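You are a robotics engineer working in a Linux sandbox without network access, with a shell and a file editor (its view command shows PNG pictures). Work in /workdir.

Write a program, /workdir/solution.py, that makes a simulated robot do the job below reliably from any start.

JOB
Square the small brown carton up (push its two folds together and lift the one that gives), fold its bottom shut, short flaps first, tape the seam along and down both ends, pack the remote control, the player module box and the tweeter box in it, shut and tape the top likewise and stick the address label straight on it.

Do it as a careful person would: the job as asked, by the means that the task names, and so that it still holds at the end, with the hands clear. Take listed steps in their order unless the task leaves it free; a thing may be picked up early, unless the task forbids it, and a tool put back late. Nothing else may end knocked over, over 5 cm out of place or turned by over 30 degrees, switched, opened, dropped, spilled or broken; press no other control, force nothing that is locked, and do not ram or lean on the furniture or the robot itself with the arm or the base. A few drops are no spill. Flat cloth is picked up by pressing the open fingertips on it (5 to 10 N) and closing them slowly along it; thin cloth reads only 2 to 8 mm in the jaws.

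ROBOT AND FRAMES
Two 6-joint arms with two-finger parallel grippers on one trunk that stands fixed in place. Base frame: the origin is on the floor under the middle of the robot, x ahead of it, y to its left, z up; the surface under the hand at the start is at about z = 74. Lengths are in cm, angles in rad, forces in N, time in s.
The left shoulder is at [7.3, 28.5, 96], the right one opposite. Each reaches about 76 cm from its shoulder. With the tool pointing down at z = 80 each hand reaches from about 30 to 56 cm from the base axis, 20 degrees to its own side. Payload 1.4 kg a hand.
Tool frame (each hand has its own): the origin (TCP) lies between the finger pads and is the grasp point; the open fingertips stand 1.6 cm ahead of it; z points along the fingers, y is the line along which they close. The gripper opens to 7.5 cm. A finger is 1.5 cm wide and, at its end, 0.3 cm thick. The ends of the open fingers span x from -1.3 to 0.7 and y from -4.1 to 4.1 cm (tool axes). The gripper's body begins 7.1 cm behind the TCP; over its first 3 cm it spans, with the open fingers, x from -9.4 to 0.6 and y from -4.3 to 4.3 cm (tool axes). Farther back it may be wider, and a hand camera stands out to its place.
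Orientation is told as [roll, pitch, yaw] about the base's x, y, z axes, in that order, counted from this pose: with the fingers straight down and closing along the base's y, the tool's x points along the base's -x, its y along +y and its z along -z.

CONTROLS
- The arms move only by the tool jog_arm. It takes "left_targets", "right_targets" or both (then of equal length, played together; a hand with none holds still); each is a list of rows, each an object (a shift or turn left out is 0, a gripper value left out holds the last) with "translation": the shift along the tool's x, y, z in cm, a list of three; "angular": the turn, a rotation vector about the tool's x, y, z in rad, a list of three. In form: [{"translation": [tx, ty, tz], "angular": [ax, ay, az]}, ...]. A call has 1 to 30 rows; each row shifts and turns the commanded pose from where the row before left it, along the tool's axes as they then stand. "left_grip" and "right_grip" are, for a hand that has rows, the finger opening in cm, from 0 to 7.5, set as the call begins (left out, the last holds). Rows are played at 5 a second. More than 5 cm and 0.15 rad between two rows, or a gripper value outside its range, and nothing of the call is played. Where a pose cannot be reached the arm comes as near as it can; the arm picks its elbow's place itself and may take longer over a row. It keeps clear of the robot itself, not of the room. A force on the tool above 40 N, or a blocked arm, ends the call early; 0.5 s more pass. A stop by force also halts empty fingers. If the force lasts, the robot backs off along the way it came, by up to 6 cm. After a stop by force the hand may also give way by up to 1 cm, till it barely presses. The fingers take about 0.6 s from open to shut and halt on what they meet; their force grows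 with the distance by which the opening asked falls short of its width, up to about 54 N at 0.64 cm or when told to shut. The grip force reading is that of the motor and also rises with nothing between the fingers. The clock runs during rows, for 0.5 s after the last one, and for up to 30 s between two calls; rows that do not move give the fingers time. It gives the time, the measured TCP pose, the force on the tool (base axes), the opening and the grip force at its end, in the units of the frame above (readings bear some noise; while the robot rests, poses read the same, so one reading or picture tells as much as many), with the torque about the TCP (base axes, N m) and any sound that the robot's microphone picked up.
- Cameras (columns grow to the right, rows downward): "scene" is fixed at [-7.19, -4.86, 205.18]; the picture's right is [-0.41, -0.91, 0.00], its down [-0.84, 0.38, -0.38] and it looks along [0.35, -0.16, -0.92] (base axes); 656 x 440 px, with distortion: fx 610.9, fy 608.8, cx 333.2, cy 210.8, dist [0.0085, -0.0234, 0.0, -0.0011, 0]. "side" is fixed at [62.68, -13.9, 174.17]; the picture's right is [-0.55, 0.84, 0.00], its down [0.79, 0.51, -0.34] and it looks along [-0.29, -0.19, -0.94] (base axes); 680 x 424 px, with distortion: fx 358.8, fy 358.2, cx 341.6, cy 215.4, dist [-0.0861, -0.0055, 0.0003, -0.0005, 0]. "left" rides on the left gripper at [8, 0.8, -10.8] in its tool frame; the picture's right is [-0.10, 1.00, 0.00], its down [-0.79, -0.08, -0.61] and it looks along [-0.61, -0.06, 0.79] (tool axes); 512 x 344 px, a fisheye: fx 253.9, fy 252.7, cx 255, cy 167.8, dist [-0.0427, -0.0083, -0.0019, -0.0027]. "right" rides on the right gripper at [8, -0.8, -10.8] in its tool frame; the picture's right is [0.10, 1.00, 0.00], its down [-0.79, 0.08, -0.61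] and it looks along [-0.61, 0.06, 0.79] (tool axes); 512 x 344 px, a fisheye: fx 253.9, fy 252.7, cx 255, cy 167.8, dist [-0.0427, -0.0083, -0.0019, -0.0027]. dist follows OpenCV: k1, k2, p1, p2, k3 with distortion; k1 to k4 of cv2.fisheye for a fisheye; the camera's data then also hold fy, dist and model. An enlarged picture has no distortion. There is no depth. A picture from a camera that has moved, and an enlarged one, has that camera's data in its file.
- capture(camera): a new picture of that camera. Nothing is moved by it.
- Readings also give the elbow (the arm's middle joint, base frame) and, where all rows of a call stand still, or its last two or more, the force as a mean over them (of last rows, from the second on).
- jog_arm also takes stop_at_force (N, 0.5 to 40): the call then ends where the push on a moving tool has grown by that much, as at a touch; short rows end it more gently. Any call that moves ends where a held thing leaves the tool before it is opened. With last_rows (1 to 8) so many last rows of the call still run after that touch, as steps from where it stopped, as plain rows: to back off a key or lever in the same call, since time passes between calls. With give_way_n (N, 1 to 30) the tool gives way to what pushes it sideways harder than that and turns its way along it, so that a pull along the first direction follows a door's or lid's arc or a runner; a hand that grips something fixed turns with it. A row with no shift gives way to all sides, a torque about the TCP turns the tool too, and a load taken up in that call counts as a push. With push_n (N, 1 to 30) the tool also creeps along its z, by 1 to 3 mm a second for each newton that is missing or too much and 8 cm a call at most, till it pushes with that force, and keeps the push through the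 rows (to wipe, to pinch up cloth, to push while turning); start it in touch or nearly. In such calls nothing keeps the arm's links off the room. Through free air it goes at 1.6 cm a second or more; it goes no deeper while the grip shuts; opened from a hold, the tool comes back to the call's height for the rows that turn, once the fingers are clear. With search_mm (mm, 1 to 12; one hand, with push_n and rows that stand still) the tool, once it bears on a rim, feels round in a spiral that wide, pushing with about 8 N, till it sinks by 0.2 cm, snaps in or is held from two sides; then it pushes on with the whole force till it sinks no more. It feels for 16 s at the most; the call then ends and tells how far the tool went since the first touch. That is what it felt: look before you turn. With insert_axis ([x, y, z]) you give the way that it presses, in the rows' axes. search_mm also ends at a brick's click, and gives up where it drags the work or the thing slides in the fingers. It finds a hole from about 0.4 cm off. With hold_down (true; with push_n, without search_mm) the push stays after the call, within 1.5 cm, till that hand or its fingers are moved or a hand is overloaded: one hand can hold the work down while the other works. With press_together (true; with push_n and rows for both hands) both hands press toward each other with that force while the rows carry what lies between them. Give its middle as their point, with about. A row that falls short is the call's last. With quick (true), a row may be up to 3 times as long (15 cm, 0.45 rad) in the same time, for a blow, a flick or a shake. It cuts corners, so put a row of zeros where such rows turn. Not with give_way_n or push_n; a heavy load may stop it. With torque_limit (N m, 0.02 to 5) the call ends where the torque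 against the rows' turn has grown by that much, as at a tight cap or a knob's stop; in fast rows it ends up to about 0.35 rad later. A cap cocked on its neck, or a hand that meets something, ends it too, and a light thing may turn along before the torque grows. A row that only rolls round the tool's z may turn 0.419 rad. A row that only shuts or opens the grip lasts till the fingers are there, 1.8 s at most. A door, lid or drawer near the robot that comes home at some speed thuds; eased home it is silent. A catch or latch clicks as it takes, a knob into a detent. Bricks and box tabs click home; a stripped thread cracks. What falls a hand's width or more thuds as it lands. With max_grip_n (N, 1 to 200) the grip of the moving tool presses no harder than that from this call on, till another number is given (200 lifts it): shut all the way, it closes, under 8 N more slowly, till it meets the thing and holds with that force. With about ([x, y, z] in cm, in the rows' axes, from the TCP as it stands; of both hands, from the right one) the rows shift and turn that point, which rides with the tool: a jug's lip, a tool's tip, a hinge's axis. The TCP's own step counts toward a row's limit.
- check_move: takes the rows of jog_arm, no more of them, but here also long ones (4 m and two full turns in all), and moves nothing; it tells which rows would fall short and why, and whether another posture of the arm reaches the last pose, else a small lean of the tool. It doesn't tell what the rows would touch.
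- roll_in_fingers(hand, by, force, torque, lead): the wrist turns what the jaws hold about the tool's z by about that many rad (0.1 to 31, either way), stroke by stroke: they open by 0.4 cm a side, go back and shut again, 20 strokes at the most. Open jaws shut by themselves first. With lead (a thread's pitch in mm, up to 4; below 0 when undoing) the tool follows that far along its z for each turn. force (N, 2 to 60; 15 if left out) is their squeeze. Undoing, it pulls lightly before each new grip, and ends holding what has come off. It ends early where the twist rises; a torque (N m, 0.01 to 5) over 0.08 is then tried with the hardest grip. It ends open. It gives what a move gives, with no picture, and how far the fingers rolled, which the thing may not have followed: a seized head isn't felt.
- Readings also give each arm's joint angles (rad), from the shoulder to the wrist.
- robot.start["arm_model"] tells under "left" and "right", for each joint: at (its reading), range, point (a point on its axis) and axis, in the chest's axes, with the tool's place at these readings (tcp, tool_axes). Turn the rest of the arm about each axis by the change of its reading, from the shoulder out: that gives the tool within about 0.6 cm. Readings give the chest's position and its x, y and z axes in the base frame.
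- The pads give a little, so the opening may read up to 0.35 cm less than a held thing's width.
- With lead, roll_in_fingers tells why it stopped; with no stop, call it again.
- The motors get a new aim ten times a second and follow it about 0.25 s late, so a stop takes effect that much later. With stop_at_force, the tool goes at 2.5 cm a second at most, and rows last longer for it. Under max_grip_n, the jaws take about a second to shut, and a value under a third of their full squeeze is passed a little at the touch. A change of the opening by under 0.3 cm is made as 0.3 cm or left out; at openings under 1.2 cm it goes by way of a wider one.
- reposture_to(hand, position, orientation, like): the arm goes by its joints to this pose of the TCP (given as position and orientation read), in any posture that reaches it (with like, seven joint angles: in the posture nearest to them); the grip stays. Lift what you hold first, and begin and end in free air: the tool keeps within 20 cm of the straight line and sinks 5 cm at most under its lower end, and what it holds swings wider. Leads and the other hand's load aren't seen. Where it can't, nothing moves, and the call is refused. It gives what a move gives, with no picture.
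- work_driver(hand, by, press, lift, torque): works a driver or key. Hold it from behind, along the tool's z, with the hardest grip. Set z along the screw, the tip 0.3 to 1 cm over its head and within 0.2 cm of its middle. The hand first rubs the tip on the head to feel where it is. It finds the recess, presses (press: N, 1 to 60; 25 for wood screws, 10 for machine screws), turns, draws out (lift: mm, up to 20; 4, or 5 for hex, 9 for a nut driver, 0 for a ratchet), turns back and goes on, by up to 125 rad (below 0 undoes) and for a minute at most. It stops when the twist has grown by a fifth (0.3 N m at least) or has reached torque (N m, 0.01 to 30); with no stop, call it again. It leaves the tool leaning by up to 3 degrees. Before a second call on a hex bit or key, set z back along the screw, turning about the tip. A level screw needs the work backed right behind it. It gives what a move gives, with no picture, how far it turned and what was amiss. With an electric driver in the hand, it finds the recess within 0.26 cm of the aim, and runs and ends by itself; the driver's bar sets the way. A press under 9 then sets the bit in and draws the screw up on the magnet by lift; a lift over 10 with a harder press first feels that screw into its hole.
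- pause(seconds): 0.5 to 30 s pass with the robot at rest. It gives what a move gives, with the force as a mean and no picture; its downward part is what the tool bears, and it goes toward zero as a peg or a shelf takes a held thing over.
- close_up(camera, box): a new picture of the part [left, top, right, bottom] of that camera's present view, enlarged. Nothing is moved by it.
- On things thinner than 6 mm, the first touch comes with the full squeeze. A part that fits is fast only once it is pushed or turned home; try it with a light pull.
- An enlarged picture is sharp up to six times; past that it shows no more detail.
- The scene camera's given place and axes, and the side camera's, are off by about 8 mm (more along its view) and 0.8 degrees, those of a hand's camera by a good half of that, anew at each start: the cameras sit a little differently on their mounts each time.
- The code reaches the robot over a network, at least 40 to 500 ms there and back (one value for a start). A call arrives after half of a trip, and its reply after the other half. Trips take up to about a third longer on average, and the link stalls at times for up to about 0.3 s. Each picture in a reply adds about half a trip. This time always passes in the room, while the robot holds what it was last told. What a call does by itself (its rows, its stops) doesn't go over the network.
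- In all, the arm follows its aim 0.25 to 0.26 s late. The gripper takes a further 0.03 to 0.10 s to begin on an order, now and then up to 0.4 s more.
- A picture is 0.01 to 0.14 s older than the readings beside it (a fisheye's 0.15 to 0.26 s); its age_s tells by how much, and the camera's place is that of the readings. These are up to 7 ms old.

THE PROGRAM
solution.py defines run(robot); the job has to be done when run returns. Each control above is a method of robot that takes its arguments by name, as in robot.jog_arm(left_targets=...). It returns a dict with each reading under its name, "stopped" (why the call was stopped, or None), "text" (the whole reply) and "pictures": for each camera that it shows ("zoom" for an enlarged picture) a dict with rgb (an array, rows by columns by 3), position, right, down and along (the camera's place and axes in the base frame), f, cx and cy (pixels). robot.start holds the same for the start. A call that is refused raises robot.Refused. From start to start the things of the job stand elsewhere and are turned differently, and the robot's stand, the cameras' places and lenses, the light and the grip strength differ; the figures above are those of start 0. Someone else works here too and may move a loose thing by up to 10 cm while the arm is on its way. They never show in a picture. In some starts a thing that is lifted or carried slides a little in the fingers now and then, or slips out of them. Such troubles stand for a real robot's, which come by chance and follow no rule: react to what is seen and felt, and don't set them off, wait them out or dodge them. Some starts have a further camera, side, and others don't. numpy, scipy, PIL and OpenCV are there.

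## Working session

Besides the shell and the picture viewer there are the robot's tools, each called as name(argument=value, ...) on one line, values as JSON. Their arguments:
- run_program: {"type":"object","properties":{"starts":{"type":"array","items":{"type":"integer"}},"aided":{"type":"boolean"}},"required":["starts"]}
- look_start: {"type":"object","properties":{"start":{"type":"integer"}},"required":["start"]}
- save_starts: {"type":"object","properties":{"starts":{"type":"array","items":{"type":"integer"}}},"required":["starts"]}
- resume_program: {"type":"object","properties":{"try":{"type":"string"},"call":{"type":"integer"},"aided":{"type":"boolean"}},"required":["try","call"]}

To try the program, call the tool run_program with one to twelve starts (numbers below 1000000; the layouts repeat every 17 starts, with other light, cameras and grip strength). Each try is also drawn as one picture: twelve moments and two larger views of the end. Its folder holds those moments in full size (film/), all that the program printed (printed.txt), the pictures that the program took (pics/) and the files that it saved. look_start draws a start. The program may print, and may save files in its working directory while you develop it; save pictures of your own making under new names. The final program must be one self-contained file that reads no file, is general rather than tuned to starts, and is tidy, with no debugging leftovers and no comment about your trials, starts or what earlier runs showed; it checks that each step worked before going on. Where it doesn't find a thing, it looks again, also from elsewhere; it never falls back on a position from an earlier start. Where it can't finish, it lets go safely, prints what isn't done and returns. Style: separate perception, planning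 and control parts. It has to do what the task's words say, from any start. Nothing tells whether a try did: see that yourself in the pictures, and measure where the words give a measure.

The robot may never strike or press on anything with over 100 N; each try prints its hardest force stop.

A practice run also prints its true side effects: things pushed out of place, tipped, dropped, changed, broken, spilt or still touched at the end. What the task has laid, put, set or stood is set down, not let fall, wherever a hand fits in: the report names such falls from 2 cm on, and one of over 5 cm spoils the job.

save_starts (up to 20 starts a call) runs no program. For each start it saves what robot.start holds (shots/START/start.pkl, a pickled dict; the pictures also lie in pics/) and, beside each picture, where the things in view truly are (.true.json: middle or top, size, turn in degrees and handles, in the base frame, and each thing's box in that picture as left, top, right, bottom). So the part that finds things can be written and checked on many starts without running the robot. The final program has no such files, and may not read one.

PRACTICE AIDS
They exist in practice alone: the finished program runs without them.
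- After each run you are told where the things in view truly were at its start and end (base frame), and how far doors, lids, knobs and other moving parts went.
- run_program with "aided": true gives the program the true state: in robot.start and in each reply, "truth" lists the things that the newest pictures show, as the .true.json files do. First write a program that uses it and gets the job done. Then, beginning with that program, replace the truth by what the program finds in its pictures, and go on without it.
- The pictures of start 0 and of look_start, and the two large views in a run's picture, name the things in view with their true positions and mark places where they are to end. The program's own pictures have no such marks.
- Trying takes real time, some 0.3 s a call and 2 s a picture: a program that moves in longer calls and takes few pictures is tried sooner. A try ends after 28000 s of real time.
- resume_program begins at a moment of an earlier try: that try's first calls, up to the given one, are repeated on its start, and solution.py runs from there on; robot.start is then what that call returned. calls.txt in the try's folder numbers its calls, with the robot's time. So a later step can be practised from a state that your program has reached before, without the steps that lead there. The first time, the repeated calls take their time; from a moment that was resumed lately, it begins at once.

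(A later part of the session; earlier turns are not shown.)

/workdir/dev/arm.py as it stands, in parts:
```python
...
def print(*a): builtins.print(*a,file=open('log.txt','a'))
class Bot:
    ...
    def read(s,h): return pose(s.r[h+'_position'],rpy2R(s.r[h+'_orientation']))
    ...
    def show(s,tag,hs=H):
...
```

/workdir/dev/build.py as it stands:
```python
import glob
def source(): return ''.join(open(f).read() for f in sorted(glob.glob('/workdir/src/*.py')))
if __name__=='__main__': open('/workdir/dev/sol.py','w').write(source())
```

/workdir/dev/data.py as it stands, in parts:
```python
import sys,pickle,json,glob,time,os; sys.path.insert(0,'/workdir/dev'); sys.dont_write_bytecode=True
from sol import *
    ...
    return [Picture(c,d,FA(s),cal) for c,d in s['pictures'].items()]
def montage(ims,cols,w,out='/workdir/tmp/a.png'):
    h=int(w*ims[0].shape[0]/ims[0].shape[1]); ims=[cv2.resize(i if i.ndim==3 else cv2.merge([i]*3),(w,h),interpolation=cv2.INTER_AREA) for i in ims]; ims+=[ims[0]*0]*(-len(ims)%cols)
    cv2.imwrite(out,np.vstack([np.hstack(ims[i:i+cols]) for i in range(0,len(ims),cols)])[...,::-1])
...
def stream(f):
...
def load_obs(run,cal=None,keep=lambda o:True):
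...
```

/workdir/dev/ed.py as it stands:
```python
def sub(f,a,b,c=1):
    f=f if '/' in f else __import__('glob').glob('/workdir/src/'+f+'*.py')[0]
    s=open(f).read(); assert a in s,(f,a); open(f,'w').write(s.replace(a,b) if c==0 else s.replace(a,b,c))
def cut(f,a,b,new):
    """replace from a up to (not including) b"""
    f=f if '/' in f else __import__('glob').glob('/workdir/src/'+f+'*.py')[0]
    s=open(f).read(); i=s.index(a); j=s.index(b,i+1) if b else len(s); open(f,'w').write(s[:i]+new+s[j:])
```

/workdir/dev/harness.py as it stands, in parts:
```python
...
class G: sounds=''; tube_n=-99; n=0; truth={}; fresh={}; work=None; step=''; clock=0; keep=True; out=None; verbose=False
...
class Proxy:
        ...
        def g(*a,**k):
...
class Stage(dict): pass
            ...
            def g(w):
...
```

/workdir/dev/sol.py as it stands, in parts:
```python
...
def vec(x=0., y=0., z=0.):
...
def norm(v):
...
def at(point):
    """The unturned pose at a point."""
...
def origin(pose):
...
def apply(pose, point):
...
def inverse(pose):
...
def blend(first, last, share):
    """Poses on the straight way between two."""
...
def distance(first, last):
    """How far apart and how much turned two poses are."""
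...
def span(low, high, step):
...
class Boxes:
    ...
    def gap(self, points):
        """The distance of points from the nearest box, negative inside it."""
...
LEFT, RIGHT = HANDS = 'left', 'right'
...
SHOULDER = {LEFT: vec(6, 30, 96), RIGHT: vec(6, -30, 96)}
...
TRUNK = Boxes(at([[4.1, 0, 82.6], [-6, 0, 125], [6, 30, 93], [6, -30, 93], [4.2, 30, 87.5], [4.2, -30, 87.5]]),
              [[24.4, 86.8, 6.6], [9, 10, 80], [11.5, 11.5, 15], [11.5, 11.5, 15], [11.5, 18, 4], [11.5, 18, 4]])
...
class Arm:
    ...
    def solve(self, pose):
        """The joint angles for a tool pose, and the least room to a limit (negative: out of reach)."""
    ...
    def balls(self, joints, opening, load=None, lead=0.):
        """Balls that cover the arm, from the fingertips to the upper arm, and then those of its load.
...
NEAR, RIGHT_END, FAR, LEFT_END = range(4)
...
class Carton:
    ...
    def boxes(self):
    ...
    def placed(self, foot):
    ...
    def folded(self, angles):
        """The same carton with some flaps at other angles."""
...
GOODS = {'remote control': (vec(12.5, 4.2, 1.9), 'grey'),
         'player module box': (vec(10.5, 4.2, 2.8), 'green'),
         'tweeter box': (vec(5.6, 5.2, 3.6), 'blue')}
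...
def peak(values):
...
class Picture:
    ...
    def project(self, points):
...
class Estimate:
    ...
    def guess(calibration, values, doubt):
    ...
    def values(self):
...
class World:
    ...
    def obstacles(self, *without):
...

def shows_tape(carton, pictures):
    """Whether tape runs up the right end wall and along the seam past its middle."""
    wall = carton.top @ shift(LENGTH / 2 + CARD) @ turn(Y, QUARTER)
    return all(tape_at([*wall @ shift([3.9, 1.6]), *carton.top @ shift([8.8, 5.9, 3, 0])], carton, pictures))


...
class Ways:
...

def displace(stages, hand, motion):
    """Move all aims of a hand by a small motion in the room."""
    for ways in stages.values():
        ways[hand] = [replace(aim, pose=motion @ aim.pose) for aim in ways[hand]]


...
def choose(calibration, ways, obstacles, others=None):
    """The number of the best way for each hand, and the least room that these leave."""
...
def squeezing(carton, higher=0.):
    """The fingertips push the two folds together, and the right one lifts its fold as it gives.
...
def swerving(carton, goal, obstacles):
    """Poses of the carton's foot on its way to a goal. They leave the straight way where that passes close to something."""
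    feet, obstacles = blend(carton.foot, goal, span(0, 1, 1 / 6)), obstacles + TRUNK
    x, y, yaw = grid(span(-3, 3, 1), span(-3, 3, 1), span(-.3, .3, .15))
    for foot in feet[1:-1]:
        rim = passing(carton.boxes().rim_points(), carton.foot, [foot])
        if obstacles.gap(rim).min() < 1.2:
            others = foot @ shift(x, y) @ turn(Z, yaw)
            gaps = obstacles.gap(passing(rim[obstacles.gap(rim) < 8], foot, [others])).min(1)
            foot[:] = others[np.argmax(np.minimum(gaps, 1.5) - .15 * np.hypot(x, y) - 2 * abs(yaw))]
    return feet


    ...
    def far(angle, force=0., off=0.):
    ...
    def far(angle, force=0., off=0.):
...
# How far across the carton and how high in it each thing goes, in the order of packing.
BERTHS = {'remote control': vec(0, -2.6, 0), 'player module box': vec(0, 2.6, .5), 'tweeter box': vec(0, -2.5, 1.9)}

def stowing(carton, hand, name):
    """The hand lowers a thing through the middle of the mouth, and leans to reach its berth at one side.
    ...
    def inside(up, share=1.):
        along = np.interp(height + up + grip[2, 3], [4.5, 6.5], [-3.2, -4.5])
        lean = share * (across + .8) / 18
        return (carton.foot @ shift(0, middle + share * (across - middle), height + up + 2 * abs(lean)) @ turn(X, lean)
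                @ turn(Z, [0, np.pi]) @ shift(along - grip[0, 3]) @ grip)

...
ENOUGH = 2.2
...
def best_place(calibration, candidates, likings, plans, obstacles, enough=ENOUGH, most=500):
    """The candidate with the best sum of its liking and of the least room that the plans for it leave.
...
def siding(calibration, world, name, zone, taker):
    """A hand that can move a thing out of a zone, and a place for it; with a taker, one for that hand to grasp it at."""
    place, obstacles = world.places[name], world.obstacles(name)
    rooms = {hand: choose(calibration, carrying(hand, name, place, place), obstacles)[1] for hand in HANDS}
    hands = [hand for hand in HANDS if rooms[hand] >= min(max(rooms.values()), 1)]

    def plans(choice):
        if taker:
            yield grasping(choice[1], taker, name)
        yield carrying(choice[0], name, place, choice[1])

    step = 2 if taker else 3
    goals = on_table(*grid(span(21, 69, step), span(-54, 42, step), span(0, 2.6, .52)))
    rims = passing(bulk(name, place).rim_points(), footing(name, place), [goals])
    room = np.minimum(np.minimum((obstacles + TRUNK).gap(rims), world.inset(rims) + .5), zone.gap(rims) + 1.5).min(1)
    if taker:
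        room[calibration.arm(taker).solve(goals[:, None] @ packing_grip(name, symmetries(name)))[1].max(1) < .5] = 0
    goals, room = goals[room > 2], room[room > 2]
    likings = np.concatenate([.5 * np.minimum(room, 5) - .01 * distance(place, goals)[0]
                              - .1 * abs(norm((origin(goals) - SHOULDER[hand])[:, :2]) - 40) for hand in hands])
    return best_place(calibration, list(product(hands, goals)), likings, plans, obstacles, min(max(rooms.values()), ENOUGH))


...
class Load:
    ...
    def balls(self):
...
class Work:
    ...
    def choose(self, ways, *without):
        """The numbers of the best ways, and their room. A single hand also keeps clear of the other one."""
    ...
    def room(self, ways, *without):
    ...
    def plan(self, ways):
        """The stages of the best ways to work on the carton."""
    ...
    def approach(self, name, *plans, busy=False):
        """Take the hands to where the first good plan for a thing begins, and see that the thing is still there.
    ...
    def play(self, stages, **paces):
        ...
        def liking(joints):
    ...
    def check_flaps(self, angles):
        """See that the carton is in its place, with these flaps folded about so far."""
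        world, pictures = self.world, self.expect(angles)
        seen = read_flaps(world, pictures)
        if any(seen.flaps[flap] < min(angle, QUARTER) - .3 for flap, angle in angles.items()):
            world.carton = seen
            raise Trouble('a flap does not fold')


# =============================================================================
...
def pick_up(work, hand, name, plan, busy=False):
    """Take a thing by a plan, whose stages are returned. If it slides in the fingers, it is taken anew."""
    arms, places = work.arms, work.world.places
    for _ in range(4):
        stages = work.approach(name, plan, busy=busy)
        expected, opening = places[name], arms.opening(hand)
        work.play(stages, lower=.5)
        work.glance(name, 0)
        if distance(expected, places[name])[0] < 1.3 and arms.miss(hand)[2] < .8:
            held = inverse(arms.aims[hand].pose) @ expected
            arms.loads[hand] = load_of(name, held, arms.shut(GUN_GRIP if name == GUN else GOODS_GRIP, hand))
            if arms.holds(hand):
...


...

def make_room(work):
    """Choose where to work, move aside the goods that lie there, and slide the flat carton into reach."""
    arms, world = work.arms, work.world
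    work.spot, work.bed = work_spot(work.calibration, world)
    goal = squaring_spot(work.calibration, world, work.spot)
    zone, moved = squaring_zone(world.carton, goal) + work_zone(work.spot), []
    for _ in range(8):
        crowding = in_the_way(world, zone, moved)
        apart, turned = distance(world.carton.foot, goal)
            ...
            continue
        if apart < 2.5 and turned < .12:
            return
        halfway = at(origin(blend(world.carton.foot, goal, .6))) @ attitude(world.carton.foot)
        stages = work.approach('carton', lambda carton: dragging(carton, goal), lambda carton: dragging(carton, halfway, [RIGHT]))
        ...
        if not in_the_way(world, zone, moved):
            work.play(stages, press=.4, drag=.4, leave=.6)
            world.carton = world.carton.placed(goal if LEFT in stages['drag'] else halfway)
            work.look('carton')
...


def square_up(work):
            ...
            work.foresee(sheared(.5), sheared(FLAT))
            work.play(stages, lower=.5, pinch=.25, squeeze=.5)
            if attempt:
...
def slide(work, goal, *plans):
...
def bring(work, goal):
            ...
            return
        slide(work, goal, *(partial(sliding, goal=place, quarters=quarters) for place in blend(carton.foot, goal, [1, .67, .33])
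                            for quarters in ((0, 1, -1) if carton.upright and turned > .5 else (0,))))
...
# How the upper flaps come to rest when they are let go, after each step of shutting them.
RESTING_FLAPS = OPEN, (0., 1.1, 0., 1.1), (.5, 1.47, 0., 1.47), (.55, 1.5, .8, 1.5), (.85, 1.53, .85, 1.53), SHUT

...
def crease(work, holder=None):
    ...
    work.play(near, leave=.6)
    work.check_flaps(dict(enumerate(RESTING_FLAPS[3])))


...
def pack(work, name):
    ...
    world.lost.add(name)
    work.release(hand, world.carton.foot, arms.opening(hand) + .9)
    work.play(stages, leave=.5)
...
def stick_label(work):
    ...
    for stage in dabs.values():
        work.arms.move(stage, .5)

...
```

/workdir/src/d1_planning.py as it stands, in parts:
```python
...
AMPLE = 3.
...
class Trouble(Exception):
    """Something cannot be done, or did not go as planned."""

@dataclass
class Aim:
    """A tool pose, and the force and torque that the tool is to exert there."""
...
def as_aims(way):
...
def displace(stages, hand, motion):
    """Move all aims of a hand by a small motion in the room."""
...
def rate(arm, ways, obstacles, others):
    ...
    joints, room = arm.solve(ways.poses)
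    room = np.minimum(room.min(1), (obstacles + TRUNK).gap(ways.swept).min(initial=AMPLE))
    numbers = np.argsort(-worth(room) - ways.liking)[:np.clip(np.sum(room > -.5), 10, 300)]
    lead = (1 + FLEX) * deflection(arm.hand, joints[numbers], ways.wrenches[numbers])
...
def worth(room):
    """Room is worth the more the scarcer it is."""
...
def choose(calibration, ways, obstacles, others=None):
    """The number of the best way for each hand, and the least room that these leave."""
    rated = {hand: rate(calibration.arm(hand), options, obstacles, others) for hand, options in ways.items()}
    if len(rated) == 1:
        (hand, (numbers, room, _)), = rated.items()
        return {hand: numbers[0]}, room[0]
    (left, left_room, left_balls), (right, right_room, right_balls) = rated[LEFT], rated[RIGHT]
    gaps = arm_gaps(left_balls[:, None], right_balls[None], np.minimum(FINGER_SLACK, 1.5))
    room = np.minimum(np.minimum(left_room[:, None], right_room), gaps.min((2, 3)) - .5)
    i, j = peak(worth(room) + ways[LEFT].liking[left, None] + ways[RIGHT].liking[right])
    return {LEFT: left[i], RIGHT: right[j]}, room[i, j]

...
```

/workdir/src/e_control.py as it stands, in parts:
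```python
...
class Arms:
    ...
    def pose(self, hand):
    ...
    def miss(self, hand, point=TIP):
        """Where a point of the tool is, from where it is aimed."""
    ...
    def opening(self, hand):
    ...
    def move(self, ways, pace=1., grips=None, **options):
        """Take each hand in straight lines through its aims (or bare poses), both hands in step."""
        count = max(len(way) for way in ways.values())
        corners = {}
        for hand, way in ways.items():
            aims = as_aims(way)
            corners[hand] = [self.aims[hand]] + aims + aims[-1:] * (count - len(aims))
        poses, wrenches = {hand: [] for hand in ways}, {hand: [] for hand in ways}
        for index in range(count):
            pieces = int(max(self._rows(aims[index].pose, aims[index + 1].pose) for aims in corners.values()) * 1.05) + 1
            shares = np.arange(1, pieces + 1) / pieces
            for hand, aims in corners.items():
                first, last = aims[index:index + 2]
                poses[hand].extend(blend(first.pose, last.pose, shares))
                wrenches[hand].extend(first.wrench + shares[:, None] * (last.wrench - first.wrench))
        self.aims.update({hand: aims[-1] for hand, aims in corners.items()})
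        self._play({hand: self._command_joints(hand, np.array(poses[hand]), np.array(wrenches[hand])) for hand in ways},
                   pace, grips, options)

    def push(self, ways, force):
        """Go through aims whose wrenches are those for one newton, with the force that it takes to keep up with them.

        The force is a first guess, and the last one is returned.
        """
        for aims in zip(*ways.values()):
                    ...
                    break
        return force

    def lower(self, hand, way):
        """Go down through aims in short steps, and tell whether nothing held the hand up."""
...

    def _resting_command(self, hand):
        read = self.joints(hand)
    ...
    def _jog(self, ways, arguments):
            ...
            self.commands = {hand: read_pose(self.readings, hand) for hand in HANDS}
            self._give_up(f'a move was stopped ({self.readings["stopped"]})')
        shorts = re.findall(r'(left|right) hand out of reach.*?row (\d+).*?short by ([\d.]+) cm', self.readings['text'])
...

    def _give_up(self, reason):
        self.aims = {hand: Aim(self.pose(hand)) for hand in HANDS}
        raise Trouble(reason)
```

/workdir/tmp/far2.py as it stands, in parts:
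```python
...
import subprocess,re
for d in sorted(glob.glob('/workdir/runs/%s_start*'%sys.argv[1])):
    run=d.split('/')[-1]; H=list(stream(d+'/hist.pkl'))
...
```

```bash
cd /workdir && python3 - <<'E'
import sys; sys.path.insert(0,'dev')
from ed import *
# unmasking
sub('d1',"    room = np.minimum(room.min(1), (obstacles + TRUNK).gap(ways.swept).min(initial=AMPLE))\n","    room = room.min(1, initial=AMPLE)\n")
sub('d1',"""ways.items()}
    if len(rated) == 1:
        (hand, (numbers, room, _)), = rated.items()
        return {hand: numbers[0]}, room[0]""","""ways.items()}
    swept = min((obstacles + TRUNK).gap(options.swept).min(initial=AMPLE) for options in ways.values())
    if len(rated) == 1:
        (hand, (numbers, room, _)), = rated.items()
        return {hand: numbers[0]}, min(room[0], swept)""")
sub('d1',"""    i, j = peak(worth(room) + ways[LEFT].liking[left, None] + ways[RIGHT].liking[right])
    return {LEFT: left[i], RIGHT: right[j]}, room[i, j]""","""    i, j = peak(worth(room) + (ways[LEFT].liking[left] + np.minimum(left_room, 1))[:, None] + ways[RIGHT].liking[right] + np.minimum(right_room, 1))
    return {LEFT: left[i], RIGHT: right[j]}, min(room[i, j], swept)""")
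# swerving
sub('d2',"span(-.3, .3, .15))\n    for foot in feet[1:-1]:","span(-.4, .4, .08))\n    for foot in feet[1:-1]:")
sub('d2',"obstacles.gap(rim).min() < 1.2:","obstacles.gap(rim).min() < 1.8:")
sub('d2',"np.minimum(gaps, 1.5) - .15","np.minimum(gaps, 2.2) - .15")
sub('g3',"""        slide(work, goal, *(partial(sliding, goal=place, quarters=quarters) for place in blend(carton.foot, goal, [1, .67, .33])""","""        places = swerving(carton, goal, work.world.obstacles('carton', *GOODS))[:0:-2]
        slide(work, goal, *(partial(sliding, goal=place, quarters=quarters) for place in places""")
# drag
sub('g3',"""        if apart < 2.5 and turned < .12:
            return
        halfway""","""        if apart < 2.5 and turned < .12 and (attempt > 6 or work.room(squeezing(world.carton), 'carton', *GOODS) > min(room - .6, .3)):
            return
        halfway""")
sub('g3',"""    for _ in range(8):
        crowding""","""    room = work.room(squeezing(world.carton.placed(goal)), 'carton', *GOODS)
    for attempt in range(10):
        crowding""")
sub('g3',"""            work.play(stages, press=.4, drag=.4, leave=.6)
""","""            drag(work, stages)
""")
sub('g3','''def make_room(work):
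    """Choose where to work, move aside the goods that lie there, and slide the flat carton into reach."""
    arms, world = work.arms, work.world
''','''def drag(work, stages):
    """Friction holds the hands back, so they go on by as much as they fall short."""
    work.play(stages, press=.25, drag=.4)
    for hand in stages['drag']:
        displace(stages, hand, at(work.arms.miss(hand) * [-.8, -.8, 0]))
    work.arms.move({hand: aims[-1:] for hand, aims in stages['drag'].items()}, .4)
    work.play(stages, leave=.6)


def make_room(work):
    """Choose where to work, move aside the goods that lie there, and slide the flat carton into reach."""
    world = work.world
''')
# gentler contacts
sub('g3',"lower=.5, pinch=.25, squeeze=.5","lower=.25, pinch=.15, squeeze=.5")
sub('g2',"        work.play(stages, lower=.5)\n","        work.play(stages, lower=.25)\n")
sub('g5',"        work.arms.move(stage, .5)","        work.arms.move(stage, .25)")
# bump
sub('e_','''        """Take each hand in straight lines through its aims (or bare poses), both hands in step."""
        count =''','''        """Take each hand in straight lines through its aims (or bare poses), both hands in step.

        If a touch close to one of the aims is hard enough to stop the robot, the hands go on from there more gently.
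        """
        both = {hand: as_aims(ways.get(hand, [self.aims[hand]])) for hand in HANDS}
        try:
            self._move(ways, pace, grips, options)
        except Bump:
            misses = [max(distance(self.pose(hand), aims[:count + 1][-1].pose)[0] for hand, aims in both.items())
                      for count in range(max(map(len, ways.values())))]
            if min(misses) > 2.5:
                raise
            reached = np.argmax(np.array(misses) < min(misses) + .5)
            self._move({hand: aims[reached:] or aims[-1:] for hand, aims in both.items()}, .1, grips, options)

@@    def _move(self, ways, pace, grips, options):
        count =''')
s=open('src/e_control.py').read(); i=s.index('@@'); j=s.index('    def push(',i); body=s[i+2:j]; s=s[:i]+s[j:]
s=s.replace('    def _resting_command(self',body+'    def _resting_command(self',1); open('src/e_control.py','w').write(s)
sub('e_','''self._give_up(f'a move was stopped ({self.readings["stopped"]})')''','''self._give_up(f'a move was stopped ({self.readings["stopped"]})', Bump if 'force' in self.readings['stopped'] else Trouble)''')
sub('e_',"""    def _give_up(self, reason):""","""    def _give_up(self, reason, kind=Trouble):""")
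sub('e_',"        raise Trouble(reason)","        raise kind(reason)")
sub('e_','''@dataclass
class Load:''','''class Bump(Trouble):
    """The force of a touch has stopped the robot."""


@dataclass
class Load:''')
# push
sub('e_','''        The force is a first guess, and the last one is returned.
''','''        The force is a first guess. The hands give up where the greatest one does not do.
''')
sub('e_','''                    break
        return force
''','''                    break
            if force == 12 and lag > 1.5:
                return
''')
# crease
sub('g4',"(.55, 1.5, .8, 1.5)","(.55, 1.5, .62, 1.5)")
sub('g4',"    work.check_flaps(dict(enumerate(RESTING_FLAPS[3])))\n","    seen = work.check_flaps(dict(enumerate(RESTING_FLAPS[3])))\n    world.carton = world.carton.folded({FAR: seen[FAR]})\n")
sub('f_',"with these flaps folded about so far.\"","with these flaps folded about so far, and return the angles that show.\"")
sub('f_',"            raise Trouble('a flap does not fold')\n","            raise Trouble('a flap does not fold')\n        return seen.flaps\n")
sub('g5',"arms.opening(hand) + .9)","arms.opening(hand) + 1.6)")
E
grep -n "= arms.push\|\.push(" src/*.py | cut -c1-100; grep -n "class Trouble" -A2 src/*.py; sed -n 18,60p src/d1_planning.py; python3 - <<'E'
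import sys; sys.path.insert(0,'/workdir/dev')
from data import *
for x in stream('/workdir/runs/071_start16/hist.pkl'):
    if x[4]['stopped']: print(repr(x[4]['stopped']))
    if x[0]>120: break
E
```

```text
src/g3_carton.py:140:            work.arms.push(stages['bend'], 2.5)
src/g4_tape.py:16:    arms.push(short['fold'], 4.5)
src/g4_tape.py:50:    arms.push(near['brace'] | far['fold'], 5)
src/g4_tape.py:64:        arms.push(far['fold'], 4)
src/g4_tape.py:70:        arms.push(lid['fold'], 4.5)
src/d1_planning.py:15:class Trouble(Exception):
src/d1_planning.py-16-    """Something cannot be done, or did not go as planned."""
src/d1_planning.py-17-

@dataclass
class Aim:
    """A tool pose, and the force and torque that the tool is to exert there."""
    pose: np.ndarray
    wrench: np.ndarray = field(default_factory=lambda: np.zeros(6))


def pushing(pose, force, point=TIP):
    return Aim(pose, wrench_at(pose, point, force))


def as_aims(way):
    return [aim if isinstance(aim, Aim) else Aim(aim) for aim in way]


class Ways:
    """Alternative ways for a hand to do something, as named stages of stacked aims or bare poses.

    Besides the room, the arm has to avoid some parts of the thing that it works on.
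    The swept points are those that this thing passes through. The hand may bear a weight at a point of the tool.
    """

    def __init__(self, opening, liking, avoid=Boxes(), swept=np.zeros((0, 3)), load=None, slack=FINGER_SLACK, borne=(TIP, vec()), **stages):
        self.opening, self.avoid, self.swept, self.load, self.slack = opening, avoid, swept, load, slack
        self.stages = {name: as_aims(way) for name, way in stages.items()}
        aims = [aim for way in self.stages.values() for aim in way]
        self.poses = np.stack(np.broadcast_arrays(*(aim.pose for aim in aims)), 1)
        self.wrenches = np.stack([np.broadcast_to(aim.wrench, (len(self.poses), 6)) for aim in aims], 1) + wrench_at(self.poses, *borne)
        self.liking = np.broadcast_to(liking, len(self.poses))

    def stage(self, name, number):
        count = len(self.poses)
        return [Aim(np.broadcast_to(aim.pose, (count, 4, 4))[number], np.broadcast_to(aim.wrench, (count, 6))[number])
                for aim in self.stages[name]]


def chosen(ways, numbers):
    """For each stage of the ways with these numbers, each hand's aims."""
    return {name: {hand: ways[hand].stage(name, number) for hand, number in numbers.items()}
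            for name in next(iter(ways.values())).stages}


'stopped in row 5 (left hand): the held thing left the tool; the commanded pose is now the measured one'
'stopped in row 5 (right hand): the force on the tool passed its limit at 40 N (the readings are from after the stop); the commanded pose is now the measured one'
```

```bash
cd /workdir && python3 - <<'E'
import sys; sys.path.insert(0,'dev')
from ed import *
sub('d2',"BERTHS = {'remote control': vec(0, -2.6, 0), 'player module box': vec(0, 2.6, .5), 'tweeter box': vec(0, -2.5, 1.9)}","BERTHS = {'remote control': vec(0, 2.8, 0), 'player module box': vec(0, -1.8, .9), 'tweeter box': vec(0, 2.7, 2.2)}")
sub('d2',"lean = share * (across + .8) / 18","lean = share * (across + 2.8) / 27")
E
python3 dev/build.py; cat > tmp/x.py <<'E'
import sys; sys.path.insert(0,'/workdir/dev')
from harness import *
for run in (4,10,5):
  n,w,t=pickle.load(open(f'/workdir/runs/071_start{run}/state_pack1.pkl','rb')); c=w.world.carton
  for name in BERTHS:
    for h in HANDS:
        W=stowing(c,h,name); k,r=choose(w.calibration,W,w.world.obstacles('carton',*GOODS))
        if r<-1: continue
        arm=w.calibration.arm(h); P=W[h].poses[k[h]][:5]; B=arm.balls(arm.solve(P)[0],GOODS[name][0][1]+1.6); g=c.boxes().gap(B[...,:3])-B[...,3]
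        print(run,name[:4],h[0],'%.1f'%r,apply(inverse(c.foot),origin(P[-1])),*['%s%.1f'%(k,g[:,s].min()) for k,s in (('f',slice(16)),('h',slice(16,27)),('w',slice(27,28)),('c',slice(28,31)),('a',slice(31,None)))])
E
python3 tmp/x.py
```

```text
4 remo r 0.7 [3.2 2.4 3.1] f-0.1 h0.6 w0.6 c0.3 a-1.3
4 play r 2.1 [-3.2 -1.9  4.4] f-0.5 h0.1 w1.2 c1.0 a0.4
4 twee r 2.6 [-4.4  2.   6.7] f-0.2 h1.6 w3.4 c2.2 a2.1
10 remo r -0.2 [-3.2  2.4  3.1] f-0.1 h0.5 w0.5 c0.4 a-0.5
10 play r -0.4 [-3.2 -1.9  4.4] f-0.5 h0.2 w1.1 c1.1 a1.3
10 twee r -0.2 [-4.4  2.   6.7] f-0.2 h1.5 w3.4 c2.2 a3.0
5 remo r 0.9 [-3.2  2.4  3.1] f-0.1 h0.6 w0.6 c0.3 a-0.8
5 play r 0.7 [-3.2 -1.9  4.4] f-0.5 h0.2 w1.2 c1.0 a0.9
5 twee r 0.9 [-4.4  2.   6.7] f-0.2 h1.5 w3.4 c2.2 a2.8
```

```bash
cd /workdir && python3 - <<'E'
import sys; sys.path.insert(0,'dev')
from ed import *
sub('d2',"vec(0, 2.8, 0), 'player module box': vec(0, -1.8, .9)","vec(0, 2.9, .6), 'player module box': vec(0, -1.7, 1.)")
# siding: the goal must suit a later pick
sub('d3','''    likings = np.concatenate([.5 * np.minimum(room, 5) - .01 * distance(place, goals)[0]
                              - .1 * abs(norm((origin(goals) - SHOULDER[hand])[:, :2]) - 40) for hand in hands])
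    return best_place(calibration, list(product(hands, goals)), likings, plans, obstacles, min(max(rooms.values()), ENOUGH))
''','''    likings = np.concatenate([.5 * np.minimum(room, 6) - .01 * distance(place, goals)[0]
                              - .1 * abs(norm((origin(goals) - SHOULDER[hand])[:, :2]) - 40) for hand in hands])
    return best_place(calibration, list(product(hands, goals)), likings, plans, obstacles, min(max(rooms.values()), ENOUGH))
''')
sub('g2','''    """Take a thing by a plan, whose stages are returned. If it slides in the fingers, it is taken anew."""
    arms, places = work.arms, work.world.places
    for _ in range(4):
        stages = work.approach(name, plan, busy=busy)
''','''    """Take a thing by a plan, whose stages are returned. If it slides in the fingers, it is taken anew."""
    arms, places, blocked = work.arms, work.world.places, []
    for _ in range(4):
        stages = work.approach(name, lambda place: shunning(plan(place), blocked), busy=busy)
''')
sub('g2','''        if distance(expected, places[name])[0] < 1.3 and arms.miss(hand)[2] < .8:
''','''        if arms.miss(hand)[2] > .8:
            blocked.append(arms.aims[hand].pose)
        elif distance(expected, places[name])[0] < 1.3:
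''')
sub('d1','''def displace(stages''','''def shunning(ways, poses):
    """The same ways, with less liking for those that come close to these tool poses."""
    for options, pose in product(ways.values(), poses):
        apart, turned = distance(options.poses, pose)
        options.liking = options.liking - 4 * (apart + 10 * turned < 2).any(1)
    return ways


def displace(stages''')
E
python3 dev/build.py; cat > tmp/x.py <<'E'
import sys; sys.path.insert(0,'/workdir/dev')
from harness import *
from data import *
G.out=sys.stdout
n,w,t=pickle.load(open(f'/workdir/runs/071_start1/state_square.pkl','rb'))
import inspect; print(inspect.signature(plan_view))
E
python3 tmp/x.py; grep -h siding runs/071_start*/log.txt | awk '$1<150{printf "%s %s %s%s; ", $3,$4,$7,$8}'; cat dev/all.sh; (dev/all.sh > tmp/all.txt 2>&1; cat tmp/all.txt | cut -c1-150)
```

```text
(w, extra=(), title='', k=3)
twee r [27-48]; remo r [633]; remo r [66-24]; remo l [5418]; play l [4512]; remo l [63-15]; play l [3324]; play l [4212]; twee r [57-30]; remo r [57-42]; remo l [4518]; twee l [21-6]; twee l [21-6]; twee l [516]; play r [66-24]; remo r [633]; remo r [27-54]; twee r [63-9]; twee l [5118]; remo l [459]; play l [5124]; twee l [6018]; remo r [27-36]; remo r [633]; remo l [459]; play r [60-30]; twee l [366]; #!/bin/bash
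cd /workdir; python3 dev/build.py
(python3 dev/fake.py 0 1 2 3 4 5 6 7 > tmp/all_a.txt 2>&1 &  python3 dev/fake.py 8 9 10 11 12 13 14 15 16 > tmp/all_b.txt 2>&1; wait)
cat tmp/all_a.txt tmp/all_b.txt | egrep "${1:-FAIL|TROUB|^--|== end|Err|tight|siding}" | sed -E 's/^[0-9]+ //; s/tight //; s/carto //' | cut -c1-130 | uniq | tr '\n' ';' | sed 's/;--/\n/g'
-- 0;siding twee l [41 -7] [57 9] 0s;siding play r [52 -10] [66 -24] 0s;siding remo r [53 -27] [66 0] 0s;siding remo r [66 0] [37 -38] 0s;pack1 remot 
 1;siding twee r [55 -5] [27 -48] 0s;siding remo r [50 -16] [66 0] 0s;siding remo r [66 0] [37 -36] 0s;siding play r [52 10] [37 -36] 0s;== end t=977 
 2;siding remo r [49 15] [39 -54] 0s;siding play l [39 40] [41 10] 0s;siding twee l [31 22] [39 8] 0s;== end t=925 cpu=72
 3;siding twee l [38 -11] [45 6] 0s;siding remo r [50 -2] [36 -54] 0s;siding play r [52 -24] [57 0] 0s;siding play r [57 0] [37 -48] 0s;== end t=968 c
 4;siding twee l [36 -1] [51 18] 0s;siding remo l [50 3] [24 -6] 0s;siding play l [59 8] [41 2] 0s;siding twee l [51 18] [39 4] 0s;== end t=919 cpu=11
 5;siding play l [47 18] [54 21] 0s;siding twee l [52 7] [63 12] 0s;siding remo r [48 -2] [24 -42] 0s;siding play l [54 21] [25 -18] 0s;siding twee l 
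 6;siding remo r [56 -10] [63 3] 0s;room remot lift 0.25 r:obst:lower1@9;siding remo r [63 3] [41 -44] 0s;siding play r [52 -1] [41 -44] 0s;siding twe
 7;siding twee l [33 -6] [45 18] 0s;siding remo r [48 -17] [24 -54] 0s;siding play l [49 8] [39 4] 0s;siding twee l [45 18] [37 4] 0s;== end t=963 cpu
 8;siding play r [32 -6] [63 -30] 0s;siding twee l [48 -6] [33 3] 0s;siding remo l [42 7] [43 8] 0s;siding play r [63 -30] [33 -42] 0s;== end t=946 cp
 9;siding remo l [40 22] [41 10] 0s;siding play l [24 26] [41 10] 0s;siding twee l [32 34] [39 8] 0s;== end t=918 cpu=62
 10;siding remo l [38 -3] [54 18] 0s;siding remo l [54 18] [25 -12] 0s;siding play l [42 12] [43 6] 0s;siding twee l [58 5] [41 6] 0s;== end t=980 cpu
 11;siding play l [40 -0] [45 12] 0s;siding remo r [56 -10] [66 -27] 0s;siding remo r [66 -27] [37 -38] 0s;siding play r [45 12] [39 -36] 0s;siding tw
 12;siding remo l [46 34] [39 8] 0s;siding play l [36 23] [41 10] 0s;siding twee l [35 36] [39 8] 0s;== end t=930 cpu=141
 13;siding remo l [49 -3] [54 18] 0s;seal1 leave -0.46 r:self:set_down3@15;seal2 leave -0.46 r:self:set_down3@15;siding remo r [54 18] [57 -12] 0s;sid
 14;siding remo r [45 -6] [27 -54] 0s;siding twee r [56 -20] [66 -6] 0s;siding play r [53 7] [39 -40] 0s;siding twee r [66 -6] [41 -38] 0s;== end t=98
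 15;siding play r [30 -4] [54 -33] 0s;siding twee l [42 -5] [39 12] 0s;siding remo r [37 -14] [66 -21] 0s;square lift -0.15 r:obst:lower1@36;up2 lower
 16;siding remo l [40 -2] [48 21] 0s;siding twee l [48 1] [21 -6] 0s;siding play l [54 10] [57 12] 0s;siding remo l [48 21] [41 8] 0s;siding play l [5
```

```bash
cd /workdir && sed -E 's/siding [^;]*;//g; s/ cpu=[0-9]*//' tmp/all.txt | cut -c1-330
```

```text
-- 0;pack1 remot lift -0.40 r:obst:lower1@11;== end t=992
 1;== end t=977
 2;== end t=925
 3;== end t=968
 4;== end t=919
 5;== end t=998
 6;room remot lift 0.25 r:obst:lower1@9;== end t=967
 7;== end t=963
 8;== end t=946
 9;== end t=918
 10;== end t=980
 11;== end t=977
 12;== end t=930
 13;seal1 leave -0.46 r:self:set_down3@15;seal2 leave -0.46 r:self:set_down3@15;seal3 leave -0.46 r:self:set_down3@15;seal4 leave -0.46 r:self:set_down3@15;== end t=961
 14;== end t=989
 15;square lift -0.15 r:obst:lower1@36;up2 lower -0.00 r:obst:leave9@32;== end t=951
 16;== end t=1015;
```

View /workdir/runs/071_start10/film.png

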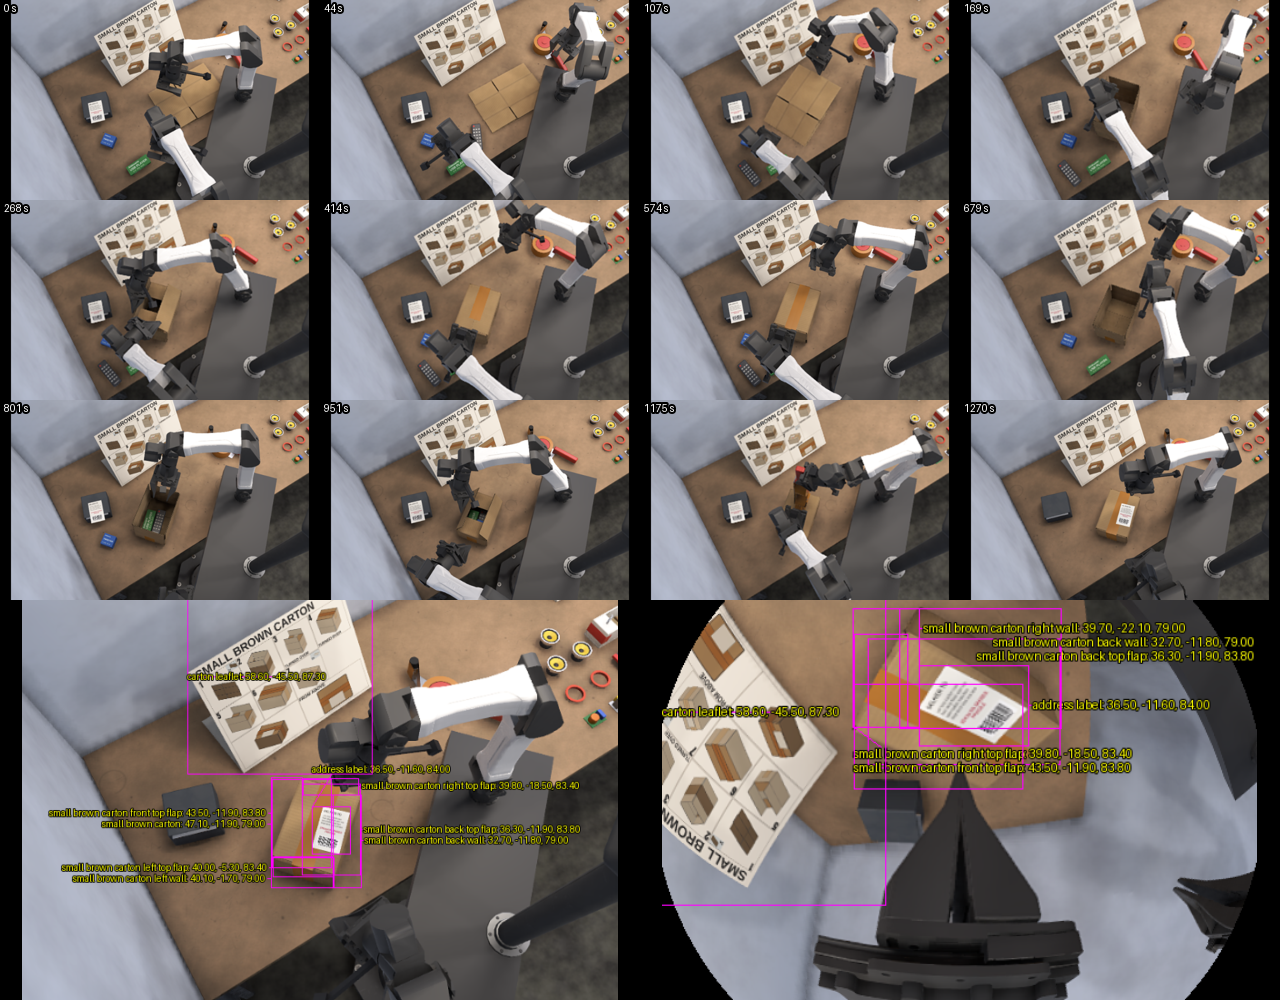

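```bash
cd /workdir && head -3 dev/unwrap.py; python3 dev/roller.py 071_start10 296 308 | cut -c1-140; python3 dev/roller.py 071_start10 844 857 | cut -c1-140; python3 dev/roller.py 071_start17 1270 1285 | cut -c1-140; python3 - <<'E'
import sys; sys.path.insert(0,'/workdir/dev')
from data import *
print([(o['n'],o['camera'][:2]) for o in stream('/workdir/runs/071_start10/obs.pkl') if 868<o['n']<878 or 985<o['n']<994 or 438<o['n']<444])
E
```

```text
"""unwrap.py run mouth calls... : wall-top-wall of the upper (0) or lower (1) mouth, 1 cm ticks"""
import sys; sys.path.insert(0,'/workdir/dev')
from data import *
298 touch aim [11.6  0.  -6. ] is [11.5 -0.2 -6.2] gun err [-0.8  0.7  0.8] carton [-1.2  0.  -4.9] 
299 climb aim [ 8.8 -0.   2.3] is [9. 0. 2.] gun err [-0.2  0.5  0.6] carton [-1.2  0.  -4.9] 
303 climb aim [8.  0.2 2.3] is [8.3 0.3 2.1] gun err [-0.2  0.5  0.6] carton [-1.2  0.  -4.9] 
304 press aim [3.2 0.2 1.2] is [2.8 1.2 1.8] gun err [-0.1  0.1 -0.5] carton [-1.2  0.  -4.9] 
306 roll aim [-4.8  0.2  1.2] is [-5.4  1.   1.9] gun err [-0.   0.1 -0.6] carton [-1.2  0.  -4.9] 
307 cut aim [-5.3  0.2 11. ] is [-5.1  0.4 10.8] gun err [-0.3  0.4  0.5] carton  
844 ready aim [14.6  0.  -6. ] is [14.9 -0.3 -6.3] gun err [-0.4  0.6  0.6] carton [-0.4 -0.  -5. ] 
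847 touch aim [11.6  0.  -6. ] is [12.3 -0.4 -6.5] gun err [-0.7  0.9  0.7] carton [-0.4 -0.  -5. ] 
848 climb aim [8.8 0.  2.3] is [ 8.9 -0.1  2. ] gun err [-0.3  0.5  0.5] carton [-0.4 -0.  -5. ] 
852 climb aim [8.8 0.  2.3] is [ 8.8 -0.1  2. ] gun err [-0.3  0.5  0.5] carton [-0.4 -0.  -5. ] 
853 press aim [4.  0.1 1.2] is [3.2 0.9 1.7] gun err [-0.   0.  -0.5] carton [-0.4 -0.  -5. ] 
855 roll aim [-4.   0.1  1.2] is [-4.7  0.9  1.9] gun err [ 0.   0.  -0.7] carton [-0.4 -0.  -5. ] 
856 cut aim [-4.5  0.1 11. ] is [-4.4  0.2 11.1] gun err [-0.3  0.5  0.5] carton [-0.4 -0.  -5. ] 
1270 ready aim [14.6 -0.  -6. ] is [14.5 -0.3 -6.1] gun err [-0.5 -0.4 -0.8] carton  
1273 ready aim [14.6  0.2 -6. ] is [14.5  0.1 -6. ] gun err [-0.5 -0.4 -0.7] carton  
1274 touch aim [11.6  0.2 -6. ] is [12.8 -0.1 -6.1] gun err [-0.8 -0.3 -0.8] carton  
1275 climb aim [8.8 0.2 2.3] is [8.6 0.4 2.6] gun err [-0.4 -0.6 -0.7] carton  
1279 climb aim [8.9 0.3 2.3] is [8.6 0.4 2.5] gun err [-0.6 -0.6 -0.8] carton  
1280 press aim [4.1 0.3 1.2] is [2.4 1.8 2.9] gun err [-0.2 -1.1 -1.8] carton  
1282 roll aim [-3.9  0.2  1.2] is [-5.9  1.1  2.9] gun err [-0.2 -1.2 -1.8] carton [-0.2 -0.1 -5. ] 
1283 cut aim [-4.4  0.2 11. ] is [-4.5  0.2 11.1] gun err [-0.5 -0.8 -0.7] carton  
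1285  aim [45.6 -5.8 -0.8] is [28.5  5.9  3.9] gun err [-0.8  1.1  0.4] carton  
[(440, 'le'), (441, 'ri'), (442, 'sc'), (443, 'si'), (869, 'sc'), (870, 'si'), (873, 'le'), (874, 'ri'), (875, 'sc'), (876, 'si'), (877, 'sc'), (986, 'si'), (989, 'le'), (990, 'ri'), (991, 'sc'), (992, 'si'), (993, 'sc')]
```

```bash
cd /workdir && cat dev/unwrap.py | tail -22; cat > dev/tapes.py <<'E'
"""tapes.py run : for each start, the right-camera picture of each successful tape check, unwrapped -> tmp/a.png"""
import sys; sys.path.insert(0,'/workdir/dev')
from data import *
rows=[]
for d in sorted(glob.glob('/workdir/runs/%s_start*'%sys.argv[1])):
    if not os.path.exists(d+'/checks.pkl'): continue
    run=d.split('/')[-1]; row=[]
    for n,name,a,ns,poses,cal,r in stream(d+'/checks.pkl'):
        if name!='shows_tape' or not r: continue
        c=a[0]; P,_=load_obs(run,cal,lambda o:o['n'] in ns); k=[i for i,p in enumerate(P) if p.camera=='right']
        if not k: continue
        p=P[k[0]]; p.pose=poses[k[0]]; s,v=np.meshgrid(np.arange(-10.2,19,1/12),np.arange(-4.5,4.5,1/12))
        pts=np.stack([np.minimum(s,10.4),v,-np.maximum(s-10.4,0)],-1); uv=p.project(apply(c.top,pts)).astype(np.float32)
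        o=[o for o in stream(d+'/obs.pkl') if o['n']==ns[k[0]]][0]; im=cv2.remap(cv2.imdecode(o['data']['rgb'],1),uv[...,0],uv[...,1],cv2.INTER_LINEAR)
        im=np.clip(im*(130/np.median(im[...,0])),0,255).astype(np.uint8)
        for x in range(0,9): im[:4+4*(x%5==0),int((20.6+x)*12)]=255
        cv2.putText(im,f'{run[9:]} {n}',(2,12),0,.4,(255,255,0)); row.append(np.pad(im,[(1,1),(1,1),(0,0)]))
    if row: rows.append(np.hstack((row+[0*row[0]]*4)[:4]))
cv2.imwrite('/workdir/tmp/a.png',np.vstack(rows)[...,::-1])
E
python3 dev/tapes.py 071
```

```text
import sys; sys.path.insert(0,'/workdir/dev')
from data import *
def unwrap(run,mouth,ns,k=12):
    fits=list(stream(f'/workdir/runs/{run}/fits.pkl')); ims=[]
    for n in ns:
        near=min(abs(f[0]-n) for f in fits); f=max([f for f in fits if n in f[2]] or [f for f in fits if abs(f[0]-n)==near],key=lambda f:f[8]); c,cal=f[7],f[6]
        for p in load_obs(run,cal,lambda o:o['n']==n)[0]:
            s,v=np.meshgrid(np.arange(-19*k,19*k)/k,np.arange(6*k,-6*k,-1)/k); e=LENGTH/2+CARD
            P=np.stack([np.clip(s,-e,e),v,(LID-np.maximum(abs(s)-e,0))*(1-2*mouth)],-1); N=np.where((abs(s)>e)[...,None],np.sign(s)[...,None]*X,(1-2*mouth)*Z)
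            W=apply(c.middle,P); px=np.float32(p.project(W)); im=cv2.remap(p.rgb,px[...,0],px[...,1],cv2.INTER_LINEAR)
            im[(rotate(c.middle,N)*unit(origin(p.pose)-W)).sum(-1)<.1]=0
            im=np.uint8(np.clip(im*1.5,0,255))
            for d in range(0,9):
                for sg in(-1,1): x=int((19+sg*(e+d))*k); im[:(25 if d==0 else 8),x]=255
            cv2.putText(im,f'{n} {p.camera}',(190,14),0,.5,(255,255,0),1); ims.append(im)
    return ims
if __name__=='__main__':
    ims=[]
    for a in sys.argv[2:]:
        m,a=(1,a[1:]) if a[0]=='b' else (0,a)
        ims+=unwrap(sys.argv[1],m,range(int(a.split('-')[0]),int(a.split('-')[-1])+1))
    montage(ims,3,456)
```

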